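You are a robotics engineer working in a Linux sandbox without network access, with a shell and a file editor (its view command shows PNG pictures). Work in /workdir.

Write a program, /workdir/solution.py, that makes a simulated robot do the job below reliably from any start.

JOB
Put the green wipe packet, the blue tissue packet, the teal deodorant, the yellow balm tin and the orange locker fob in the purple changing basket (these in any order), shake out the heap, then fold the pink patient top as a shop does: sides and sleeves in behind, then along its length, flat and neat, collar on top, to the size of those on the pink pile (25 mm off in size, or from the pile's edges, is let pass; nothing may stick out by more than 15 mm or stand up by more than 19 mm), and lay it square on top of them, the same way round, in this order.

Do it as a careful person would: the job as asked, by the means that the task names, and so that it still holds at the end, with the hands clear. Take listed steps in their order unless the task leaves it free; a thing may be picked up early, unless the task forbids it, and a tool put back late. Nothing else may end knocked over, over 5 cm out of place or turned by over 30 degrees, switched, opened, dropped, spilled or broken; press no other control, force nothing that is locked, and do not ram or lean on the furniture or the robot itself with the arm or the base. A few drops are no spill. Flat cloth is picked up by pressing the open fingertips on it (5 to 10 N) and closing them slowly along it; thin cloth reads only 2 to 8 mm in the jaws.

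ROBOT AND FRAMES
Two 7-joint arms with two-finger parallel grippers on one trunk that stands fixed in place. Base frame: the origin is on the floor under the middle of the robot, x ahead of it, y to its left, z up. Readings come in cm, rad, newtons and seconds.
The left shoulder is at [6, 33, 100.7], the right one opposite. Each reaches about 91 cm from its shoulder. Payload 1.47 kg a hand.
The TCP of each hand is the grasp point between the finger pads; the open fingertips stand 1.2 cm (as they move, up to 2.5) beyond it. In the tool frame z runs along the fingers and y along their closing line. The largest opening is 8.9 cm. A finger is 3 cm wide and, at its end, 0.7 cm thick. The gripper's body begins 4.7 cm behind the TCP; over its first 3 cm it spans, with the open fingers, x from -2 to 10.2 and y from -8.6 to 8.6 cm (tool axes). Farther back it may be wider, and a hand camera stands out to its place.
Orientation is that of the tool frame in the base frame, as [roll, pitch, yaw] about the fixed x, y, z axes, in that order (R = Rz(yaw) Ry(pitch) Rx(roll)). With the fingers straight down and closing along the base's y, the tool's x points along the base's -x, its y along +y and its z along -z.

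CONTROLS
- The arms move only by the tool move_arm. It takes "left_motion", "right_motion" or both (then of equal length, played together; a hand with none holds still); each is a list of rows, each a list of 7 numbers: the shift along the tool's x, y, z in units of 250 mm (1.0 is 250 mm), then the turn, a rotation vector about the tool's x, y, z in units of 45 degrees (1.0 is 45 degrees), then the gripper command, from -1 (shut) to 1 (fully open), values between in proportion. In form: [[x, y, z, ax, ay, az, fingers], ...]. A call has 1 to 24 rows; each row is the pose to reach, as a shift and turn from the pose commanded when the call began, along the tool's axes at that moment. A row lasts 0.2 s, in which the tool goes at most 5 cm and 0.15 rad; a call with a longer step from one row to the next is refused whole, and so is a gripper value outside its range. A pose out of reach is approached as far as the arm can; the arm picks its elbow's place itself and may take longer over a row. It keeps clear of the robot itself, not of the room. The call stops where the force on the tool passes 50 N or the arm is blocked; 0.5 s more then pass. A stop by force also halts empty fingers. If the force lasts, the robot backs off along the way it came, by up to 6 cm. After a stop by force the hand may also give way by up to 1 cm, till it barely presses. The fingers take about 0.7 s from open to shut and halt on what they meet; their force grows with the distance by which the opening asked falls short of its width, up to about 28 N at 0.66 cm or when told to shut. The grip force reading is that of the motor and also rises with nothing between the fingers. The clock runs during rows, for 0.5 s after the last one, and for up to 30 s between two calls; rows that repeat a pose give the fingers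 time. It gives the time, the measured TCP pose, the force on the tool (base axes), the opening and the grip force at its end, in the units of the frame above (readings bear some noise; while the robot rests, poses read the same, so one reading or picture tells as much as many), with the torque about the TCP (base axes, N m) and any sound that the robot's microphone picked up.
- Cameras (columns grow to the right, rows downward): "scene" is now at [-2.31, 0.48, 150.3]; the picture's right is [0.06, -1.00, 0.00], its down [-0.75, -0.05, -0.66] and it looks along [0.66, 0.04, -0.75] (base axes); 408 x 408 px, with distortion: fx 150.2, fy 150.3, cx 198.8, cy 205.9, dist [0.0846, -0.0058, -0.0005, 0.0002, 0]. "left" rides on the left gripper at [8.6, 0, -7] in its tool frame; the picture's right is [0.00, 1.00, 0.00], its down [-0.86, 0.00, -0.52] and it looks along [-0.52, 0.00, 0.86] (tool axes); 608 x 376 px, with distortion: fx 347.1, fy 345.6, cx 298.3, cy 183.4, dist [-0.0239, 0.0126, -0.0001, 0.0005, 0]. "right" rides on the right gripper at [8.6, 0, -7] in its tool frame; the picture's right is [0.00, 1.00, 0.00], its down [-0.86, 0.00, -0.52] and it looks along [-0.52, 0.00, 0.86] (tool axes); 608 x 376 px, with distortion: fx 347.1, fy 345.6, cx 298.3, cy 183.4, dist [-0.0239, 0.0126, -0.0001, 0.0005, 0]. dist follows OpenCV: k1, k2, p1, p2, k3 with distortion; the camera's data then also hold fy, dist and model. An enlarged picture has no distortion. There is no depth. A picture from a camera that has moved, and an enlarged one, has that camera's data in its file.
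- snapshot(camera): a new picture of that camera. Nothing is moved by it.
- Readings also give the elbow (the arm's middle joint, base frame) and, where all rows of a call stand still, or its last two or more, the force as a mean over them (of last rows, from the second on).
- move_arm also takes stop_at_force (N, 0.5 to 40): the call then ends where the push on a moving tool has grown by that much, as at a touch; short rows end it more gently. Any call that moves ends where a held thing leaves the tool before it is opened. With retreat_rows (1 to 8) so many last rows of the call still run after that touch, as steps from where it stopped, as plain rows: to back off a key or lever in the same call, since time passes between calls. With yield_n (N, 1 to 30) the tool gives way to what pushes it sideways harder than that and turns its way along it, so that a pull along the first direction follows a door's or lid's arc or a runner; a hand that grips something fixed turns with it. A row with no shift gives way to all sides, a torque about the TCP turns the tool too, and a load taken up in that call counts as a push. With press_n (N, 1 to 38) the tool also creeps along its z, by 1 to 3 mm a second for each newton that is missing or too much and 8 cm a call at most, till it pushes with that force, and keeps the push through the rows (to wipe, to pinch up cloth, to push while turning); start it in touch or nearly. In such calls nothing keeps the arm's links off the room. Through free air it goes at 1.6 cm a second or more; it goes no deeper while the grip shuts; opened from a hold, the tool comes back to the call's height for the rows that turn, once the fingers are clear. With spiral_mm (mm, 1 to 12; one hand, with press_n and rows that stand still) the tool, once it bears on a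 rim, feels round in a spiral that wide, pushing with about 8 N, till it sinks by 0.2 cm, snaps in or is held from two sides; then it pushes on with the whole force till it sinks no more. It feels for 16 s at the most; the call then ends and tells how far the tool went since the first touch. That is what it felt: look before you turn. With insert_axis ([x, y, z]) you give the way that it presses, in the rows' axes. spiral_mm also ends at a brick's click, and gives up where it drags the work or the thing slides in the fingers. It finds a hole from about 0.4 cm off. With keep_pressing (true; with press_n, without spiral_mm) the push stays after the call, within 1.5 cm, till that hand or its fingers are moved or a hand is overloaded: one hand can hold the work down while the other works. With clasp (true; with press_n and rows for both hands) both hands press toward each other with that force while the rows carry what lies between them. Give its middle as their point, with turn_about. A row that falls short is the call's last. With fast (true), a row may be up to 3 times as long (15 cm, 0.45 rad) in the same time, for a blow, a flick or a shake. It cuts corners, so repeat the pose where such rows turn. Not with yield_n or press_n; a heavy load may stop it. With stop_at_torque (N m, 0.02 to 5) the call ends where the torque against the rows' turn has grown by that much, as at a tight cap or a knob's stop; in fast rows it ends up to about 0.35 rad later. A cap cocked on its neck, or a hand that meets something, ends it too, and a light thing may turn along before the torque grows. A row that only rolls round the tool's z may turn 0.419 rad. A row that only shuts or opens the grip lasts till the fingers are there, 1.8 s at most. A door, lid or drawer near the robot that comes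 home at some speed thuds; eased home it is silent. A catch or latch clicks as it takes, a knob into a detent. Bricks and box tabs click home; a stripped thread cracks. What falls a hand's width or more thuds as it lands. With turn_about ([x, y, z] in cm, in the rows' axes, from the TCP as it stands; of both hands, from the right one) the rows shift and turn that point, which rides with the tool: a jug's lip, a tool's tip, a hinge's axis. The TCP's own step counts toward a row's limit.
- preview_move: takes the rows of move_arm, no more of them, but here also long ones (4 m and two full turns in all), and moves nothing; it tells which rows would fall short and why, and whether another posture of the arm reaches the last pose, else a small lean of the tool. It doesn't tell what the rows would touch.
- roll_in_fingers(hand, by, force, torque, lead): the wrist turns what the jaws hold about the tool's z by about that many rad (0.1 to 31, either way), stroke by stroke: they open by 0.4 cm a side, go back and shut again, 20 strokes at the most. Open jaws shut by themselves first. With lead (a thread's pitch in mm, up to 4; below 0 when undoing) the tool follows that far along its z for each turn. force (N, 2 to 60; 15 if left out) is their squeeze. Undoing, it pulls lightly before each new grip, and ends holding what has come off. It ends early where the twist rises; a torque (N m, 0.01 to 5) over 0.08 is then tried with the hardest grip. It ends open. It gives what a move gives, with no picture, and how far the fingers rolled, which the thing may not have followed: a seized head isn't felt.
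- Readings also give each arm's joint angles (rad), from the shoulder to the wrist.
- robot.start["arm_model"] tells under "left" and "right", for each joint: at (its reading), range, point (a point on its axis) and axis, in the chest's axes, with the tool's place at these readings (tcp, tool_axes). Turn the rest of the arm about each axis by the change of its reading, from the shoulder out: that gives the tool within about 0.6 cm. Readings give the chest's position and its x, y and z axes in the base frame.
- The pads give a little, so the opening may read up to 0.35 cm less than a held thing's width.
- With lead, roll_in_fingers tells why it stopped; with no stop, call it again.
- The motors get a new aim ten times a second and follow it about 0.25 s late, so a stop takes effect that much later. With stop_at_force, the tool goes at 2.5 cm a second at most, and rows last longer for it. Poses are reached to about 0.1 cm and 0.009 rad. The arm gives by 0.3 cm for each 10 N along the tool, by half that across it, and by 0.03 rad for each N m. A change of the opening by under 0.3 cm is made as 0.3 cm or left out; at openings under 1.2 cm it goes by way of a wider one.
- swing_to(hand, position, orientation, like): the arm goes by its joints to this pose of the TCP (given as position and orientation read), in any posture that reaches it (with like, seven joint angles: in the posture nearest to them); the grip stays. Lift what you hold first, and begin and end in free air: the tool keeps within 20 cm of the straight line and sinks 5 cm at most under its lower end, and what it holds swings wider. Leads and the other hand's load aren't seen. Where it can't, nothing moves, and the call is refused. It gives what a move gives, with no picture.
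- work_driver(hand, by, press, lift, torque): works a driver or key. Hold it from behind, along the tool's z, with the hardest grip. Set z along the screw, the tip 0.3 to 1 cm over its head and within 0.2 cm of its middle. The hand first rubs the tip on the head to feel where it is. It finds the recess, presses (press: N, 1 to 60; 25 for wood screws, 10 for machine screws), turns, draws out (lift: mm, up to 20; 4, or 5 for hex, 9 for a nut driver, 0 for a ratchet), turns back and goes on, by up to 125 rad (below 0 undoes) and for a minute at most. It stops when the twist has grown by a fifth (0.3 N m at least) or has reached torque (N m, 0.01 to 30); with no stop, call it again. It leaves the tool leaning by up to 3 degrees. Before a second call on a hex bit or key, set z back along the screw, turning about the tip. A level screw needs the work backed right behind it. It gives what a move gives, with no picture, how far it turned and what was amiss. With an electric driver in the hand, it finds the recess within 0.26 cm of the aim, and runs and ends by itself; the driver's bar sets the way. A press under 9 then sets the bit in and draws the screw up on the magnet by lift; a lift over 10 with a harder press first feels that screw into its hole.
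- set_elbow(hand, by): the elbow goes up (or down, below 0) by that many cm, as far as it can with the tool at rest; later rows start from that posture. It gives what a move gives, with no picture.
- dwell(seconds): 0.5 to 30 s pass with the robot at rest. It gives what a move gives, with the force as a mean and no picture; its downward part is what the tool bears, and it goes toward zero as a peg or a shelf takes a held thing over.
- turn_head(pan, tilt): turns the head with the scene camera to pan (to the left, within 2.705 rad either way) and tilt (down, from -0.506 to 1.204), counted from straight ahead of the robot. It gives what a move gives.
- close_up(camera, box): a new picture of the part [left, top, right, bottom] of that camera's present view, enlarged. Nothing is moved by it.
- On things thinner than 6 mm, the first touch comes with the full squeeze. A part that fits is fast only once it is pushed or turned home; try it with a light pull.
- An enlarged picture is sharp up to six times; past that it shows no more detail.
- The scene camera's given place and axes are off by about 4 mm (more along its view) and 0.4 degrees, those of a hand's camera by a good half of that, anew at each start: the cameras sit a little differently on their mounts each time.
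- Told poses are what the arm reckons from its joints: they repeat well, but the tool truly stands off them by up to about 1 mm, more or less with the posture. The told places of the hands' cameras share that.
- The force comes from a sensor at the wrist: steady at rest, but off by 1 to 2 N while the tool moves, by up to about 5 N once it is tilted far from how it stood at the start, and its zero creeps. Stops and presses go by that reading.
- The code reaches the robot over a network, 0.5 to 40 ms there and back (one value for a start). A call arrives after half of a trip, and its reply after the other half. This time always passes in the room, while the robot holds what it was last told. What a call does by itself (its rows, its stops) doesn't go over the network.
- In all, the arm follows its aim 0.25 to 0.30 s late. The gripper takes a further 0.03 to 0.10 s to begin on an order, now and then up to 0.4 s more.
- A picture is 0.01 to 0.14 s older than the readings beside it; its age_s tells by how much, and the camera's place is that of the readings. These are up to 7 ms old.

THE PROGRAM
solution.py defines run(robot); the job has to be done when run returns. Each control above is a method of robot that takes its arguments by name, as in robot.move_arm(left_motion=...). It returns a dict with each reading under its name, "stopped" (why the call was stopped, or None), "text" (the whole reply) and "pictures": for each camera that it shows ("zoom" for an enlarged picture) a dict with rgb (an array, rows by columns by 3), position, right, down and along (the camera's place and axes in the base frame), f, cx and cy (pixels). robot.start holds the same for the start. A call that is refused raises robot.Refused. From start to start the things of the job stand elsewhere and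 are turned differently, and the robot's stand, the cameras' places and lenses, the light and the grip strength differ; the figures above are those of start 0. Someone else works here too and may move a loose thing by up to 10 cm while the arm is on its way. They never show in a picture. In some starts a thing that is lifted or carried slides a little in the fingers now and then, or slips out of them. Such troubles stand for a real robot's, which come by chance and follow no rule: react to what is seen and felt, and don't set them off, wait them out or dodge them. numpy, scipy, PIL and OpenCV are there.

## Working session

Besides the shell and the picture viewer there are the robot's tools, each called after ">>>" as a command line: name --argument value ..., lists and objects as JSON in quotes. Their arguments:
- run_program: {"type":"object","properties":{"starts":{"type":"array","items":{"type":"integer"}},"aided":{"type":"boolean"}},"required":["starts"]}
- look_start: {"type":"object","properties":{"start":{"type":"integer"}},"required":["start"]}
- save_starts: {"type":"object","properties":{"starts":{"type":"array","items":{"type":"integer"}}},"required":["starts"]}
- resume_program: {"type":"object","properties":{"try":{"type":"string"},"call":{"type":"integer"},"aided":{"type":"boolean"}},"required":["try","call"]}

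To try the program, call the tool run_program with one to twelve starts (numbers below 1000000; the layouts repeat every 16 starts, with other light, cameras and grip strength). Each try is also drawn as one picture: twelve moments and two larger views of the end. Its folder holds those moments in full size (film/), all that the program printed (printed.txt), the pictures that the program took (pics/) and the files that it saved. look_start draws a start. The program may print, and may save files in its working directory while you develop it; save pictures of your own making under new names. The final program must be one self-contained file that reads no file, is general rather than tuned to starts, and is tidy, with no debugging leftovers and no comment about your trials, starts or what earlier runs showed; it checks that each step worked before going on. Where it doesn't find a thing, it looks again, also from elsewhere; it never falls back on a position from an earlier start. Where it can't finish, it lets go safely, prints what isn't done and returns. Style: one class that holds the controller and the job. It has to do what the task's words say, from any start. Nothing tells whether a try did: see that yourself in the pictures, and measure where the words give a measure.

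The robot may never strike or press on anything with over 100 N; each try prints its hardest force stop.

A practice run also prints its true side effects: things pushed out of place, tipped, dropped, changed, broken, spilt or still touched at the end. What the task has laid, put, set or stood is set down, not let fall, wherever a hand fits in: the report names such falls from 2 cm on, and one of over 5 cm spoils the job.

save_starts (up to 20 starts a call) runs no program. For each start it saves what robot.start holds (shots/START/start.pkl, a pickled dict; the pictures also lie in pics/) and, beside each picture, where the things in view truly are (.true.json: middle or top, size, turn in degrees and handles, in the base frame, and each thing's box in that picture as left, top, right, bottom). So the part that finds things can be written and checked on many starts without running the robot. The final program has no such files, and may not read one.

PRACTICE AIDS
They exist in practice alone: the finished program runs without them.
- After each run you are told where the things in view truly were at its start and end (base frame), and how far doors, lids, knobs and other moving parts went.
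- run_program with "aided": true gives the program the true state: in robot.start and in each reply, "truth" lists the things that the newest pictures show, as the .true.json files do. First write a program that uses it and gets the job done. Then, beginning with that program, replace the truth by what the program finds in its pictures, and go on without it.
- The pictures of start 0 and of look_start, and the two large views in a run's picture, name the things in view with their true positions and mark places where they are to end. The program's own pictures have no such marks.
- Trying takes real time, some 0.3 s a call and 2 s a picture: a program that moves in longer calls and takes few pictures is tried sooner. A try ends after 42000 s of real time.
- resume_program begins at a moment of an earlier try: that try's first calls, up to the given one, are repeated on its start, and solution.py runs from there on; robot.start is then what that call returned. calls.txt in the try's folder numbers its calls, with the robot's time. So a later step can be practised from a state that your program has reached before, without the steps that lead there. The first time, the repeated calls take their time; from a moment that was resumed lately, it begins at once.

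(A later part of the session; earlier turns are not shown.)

View /tmp/a.png

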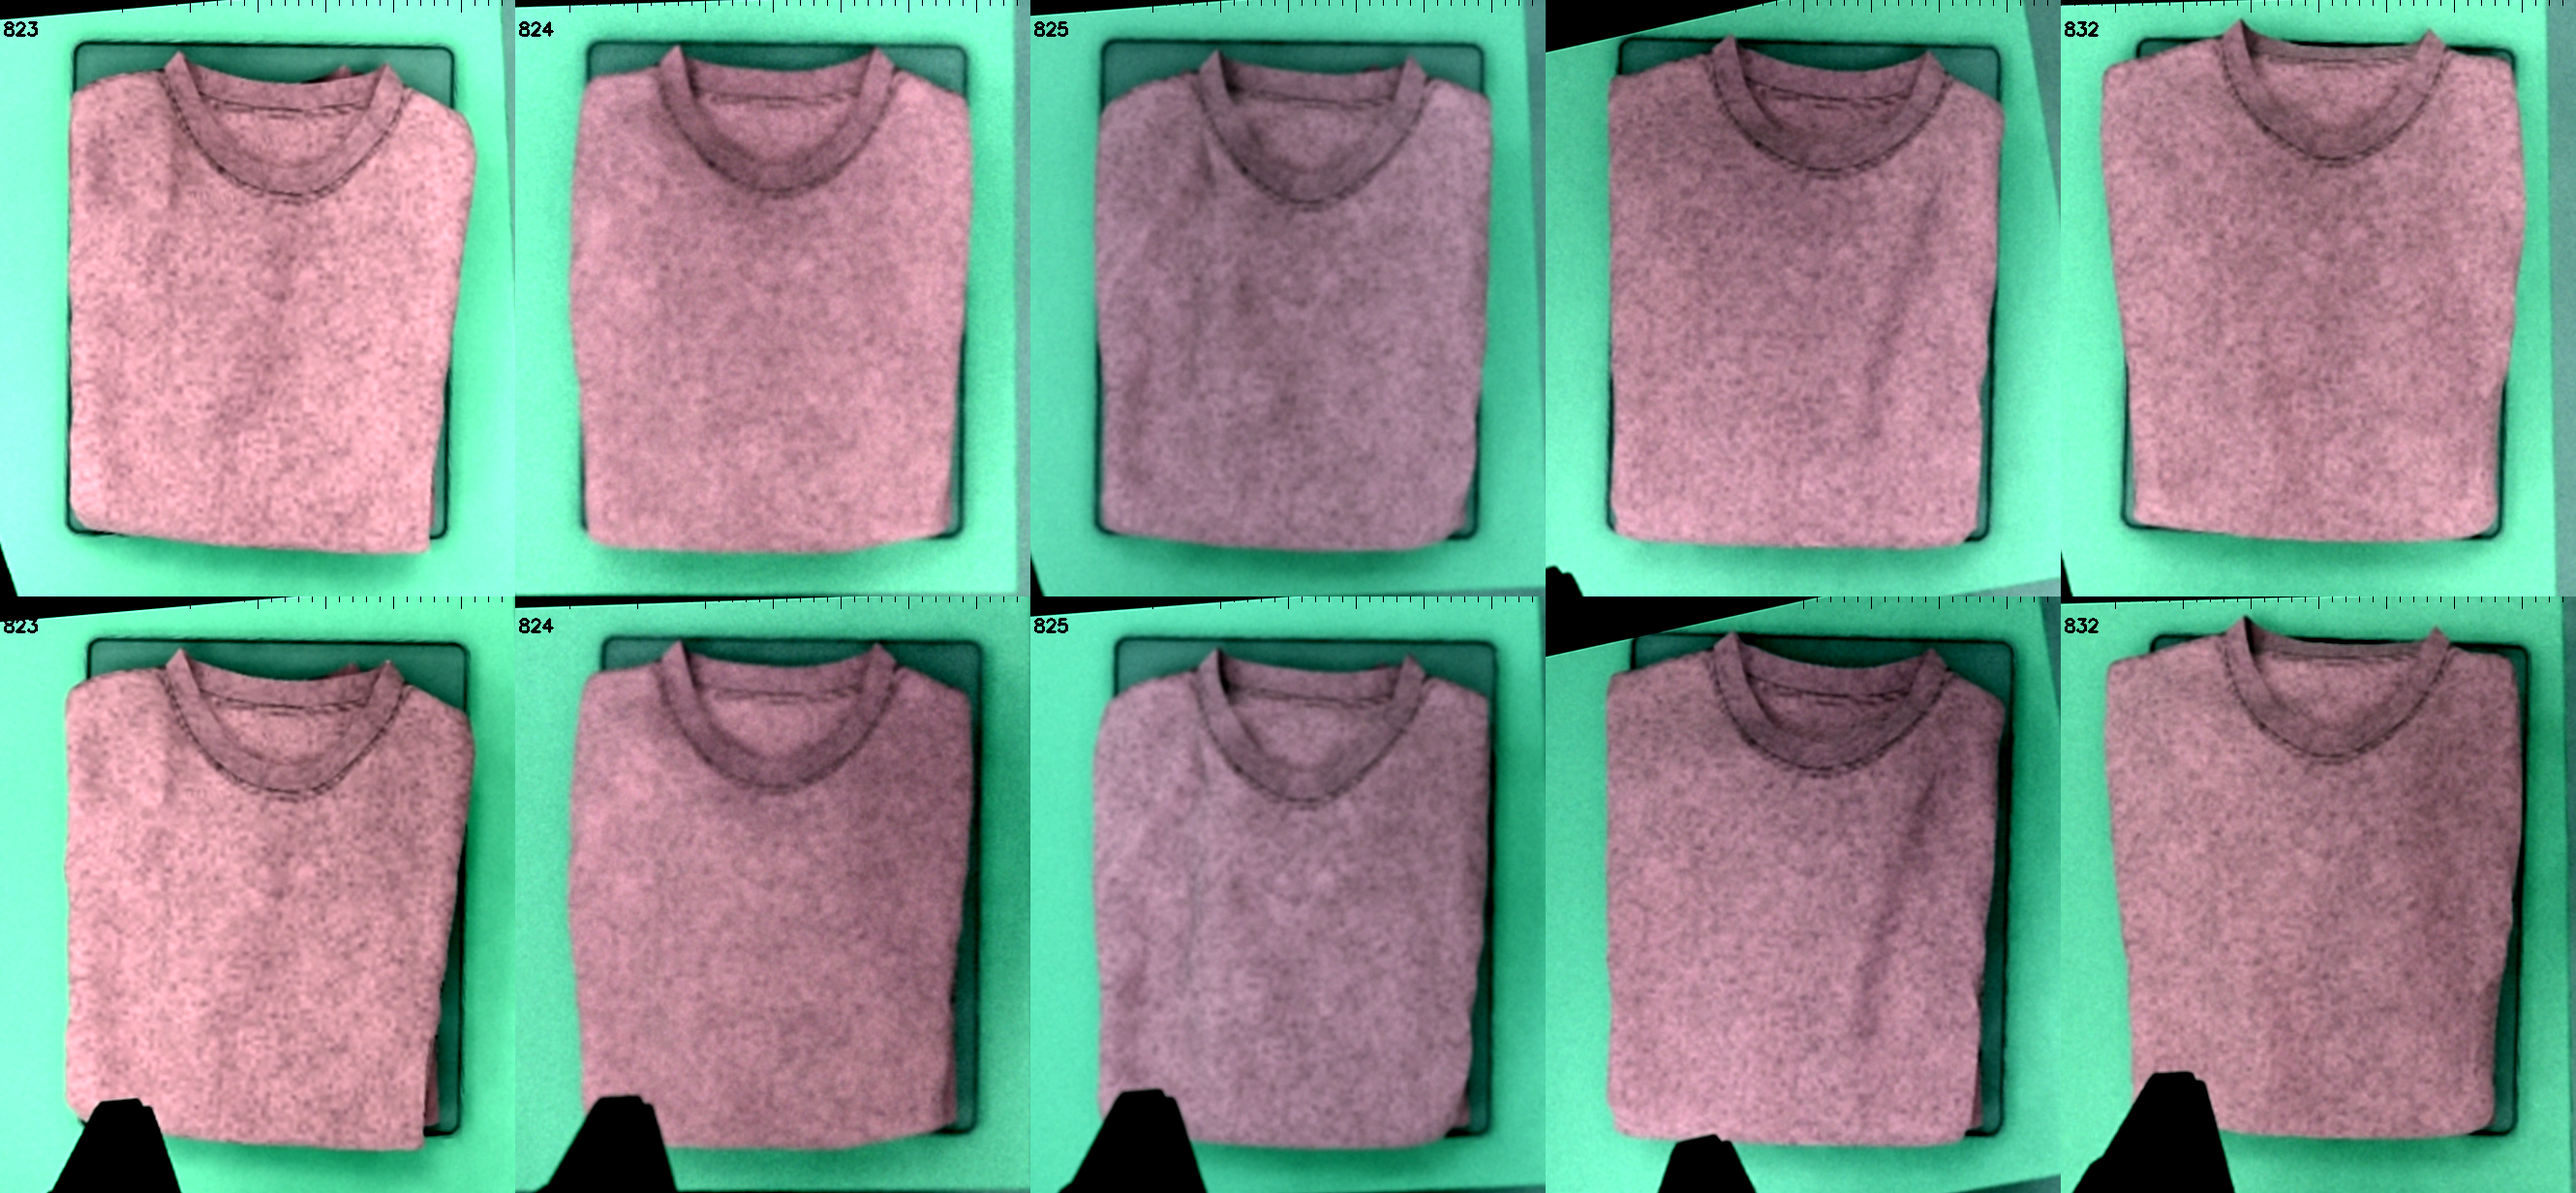

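View /tmp/b.png

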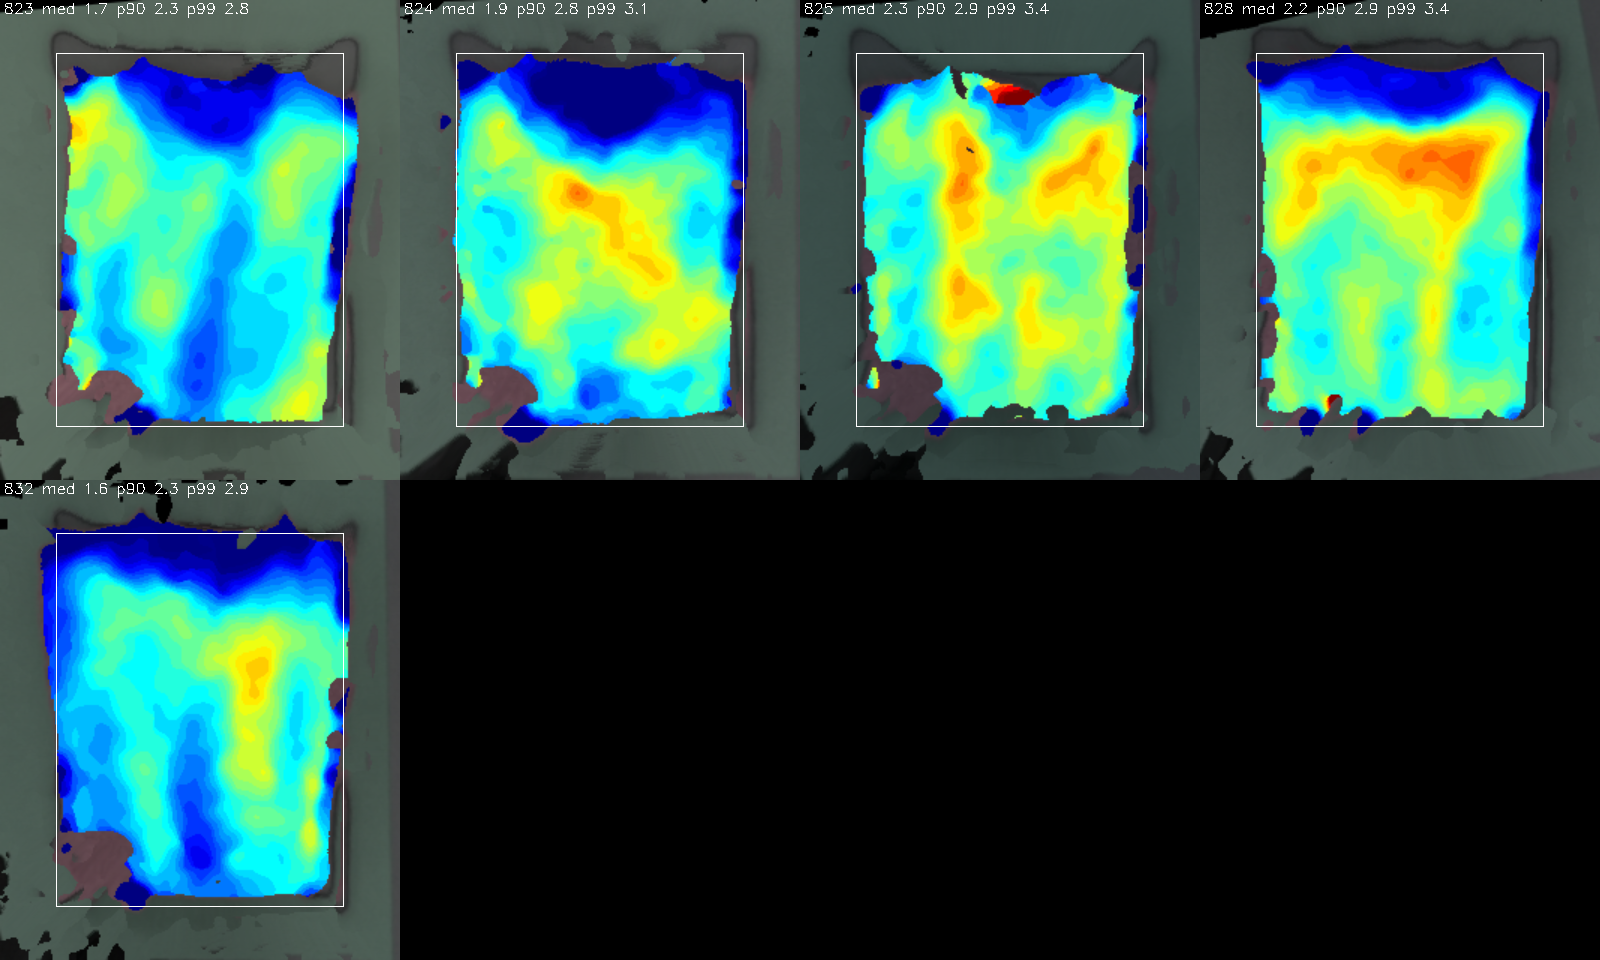

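View /tmp/m.png

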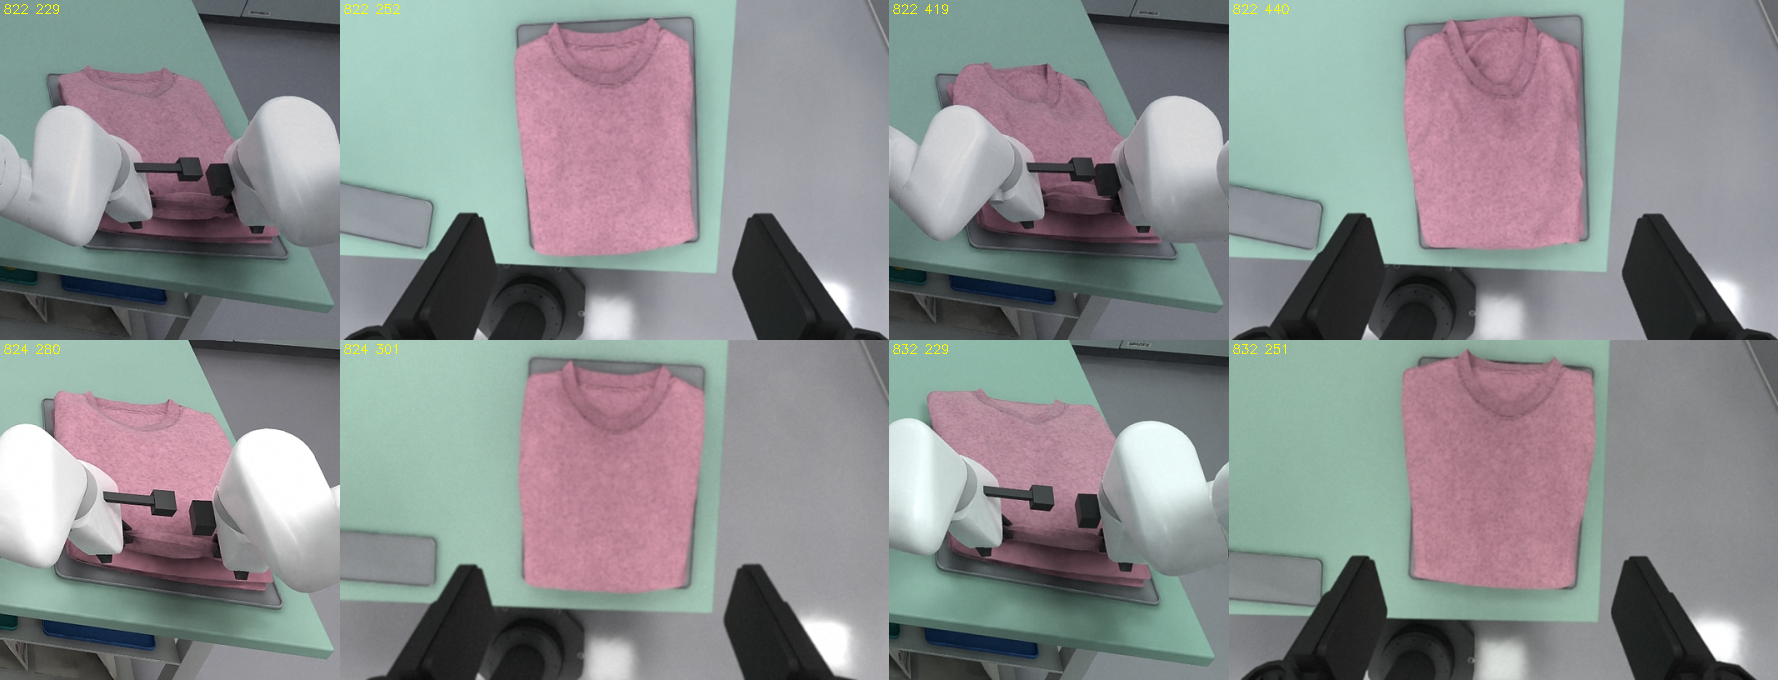

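```bash
cd /workdir; ls; cmp solution.py dev/final_035.py && echo same; wc -l solution.py; ls -d tries/* 2>/dev/null | tail -8
```

```text
__pycache__
dev
pics
runs
shots
solution.py
src
start0
same
1081 solution.py
```

>>> save_starts --starts '[0]'

```text
shots/0: start.pkl, pics/000_scene.true.json, pics/000_right.true.json, pics/000_left.true.json
```

```bash
cd /workdir; ls -lt runs | head -12; for d in $(ls -d runs/035* 2>/dev/null); do echo "== $d"; ls $d | head -20; [ -f $d/printed.txt ] && tail -12 $d/printed.txt; done
```

```text
total 716
drwxr-xr-x 4 agent agent 4096 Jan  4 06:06 035_start823
drwxr-xr-x 4 agent agent 4096 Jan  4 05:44 035_start822
drwxr-xr-x 4 agent agent 4096 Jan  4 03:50 035_start825
drwxr-xr-x 4 agent agent 4096 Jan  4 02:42 035_start824
drwxr-xr-x 4 agent agent 4096 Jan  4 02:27 035_start828
drwxr-xr-x 4 agent agent 4096 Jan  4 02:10 035_start832
drwxr-xr-x 4 agent agent 4096 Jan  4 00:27 034_start815
drwxr-xr-x 4 agent agent 4096 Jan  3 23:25 034_start817
drwxr-xr-x 4 agent agent 4096 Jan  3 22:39 034_start820
drwxr-xr-x 4 agent agent 4096 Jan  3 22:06 034_start814
drwxr-xr-x 4 agent agent 4096 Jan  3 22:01 034_start816
== runs/035_start822
calls.txt
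film
film.png
pics
printed.txt
solution.py
Mishap after 392 s: the top does not lie square on the pile.
Mishap after 788 s: the top does not lie square on the pile.
Mishap after 1177 s: the hem's corners were not found.
Not done: the top is not folded on the pile.
== runs/035_start823
calls.txt
film
film.png
pics
printed.txt
solution.py
Mishap after 277 s: the top is not in the fingers.
Mishap after 382 s: the top is not in the fingers.
Mishap after 738 s: the top is not in the fingers.
== runs/035_start824
calls.txt
film
film.png
pics
printed.txt
solution.py
== runs/035_start825
calls.txt
film
film.png
pics
printed.txt
solution.py
Mishap after 428 s: the collar is not where it should be.
== runs/035_start828
calls.txt
film
film.png
pics
printed.txt
solution.py
== runs/035_start832
calls.txt
film
film.png
pics
printed.txt
solution.py
```

```bash
cd /workdir; python3 -m py_compile solution.py && echo compiles; for d in runs/035_*; do cmp solution.py $d/solution.py && echo "same as $d"; done; grep -nE "^(import|from|class|def) " solution.py; echo ---; grep -nE "truth|open\(|imwrite|pickle|np\.(save|load)|print\(|start ?[0-9]|debug|TODO" solution.py
```

```text
compiles
same as runs/035_start822
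same as runs/035_start823
same as runs/035_start824
same as runs/035_start825
same as runs/035_start828
same as runs/035_start832
5:import cv2
6:import numpy as np
7:from scipy.optimize import least_squares
8:from scipy.spatial.transform import Rotation
53:class Job:
1080:def run(robot):
---
745:    def hangs_open(self, depths, length, evenness):
762:                if self.hangs_open(outline[1], 40, 0.9) and self.span() > 53:
764:                    if self.hangs_open(depths, 50, 0.62) and 32 < self.span() < 48:
1048:                print(f"Mishap after {self.reply['time']:.0f} s: {trouble}.")
1072:            print(f"Stopped: {trouble}.")
1075:            print(f"Not done: the {name} is not in the basket.")
1077:            print("Not done: the top is not folded on the pile.")
```

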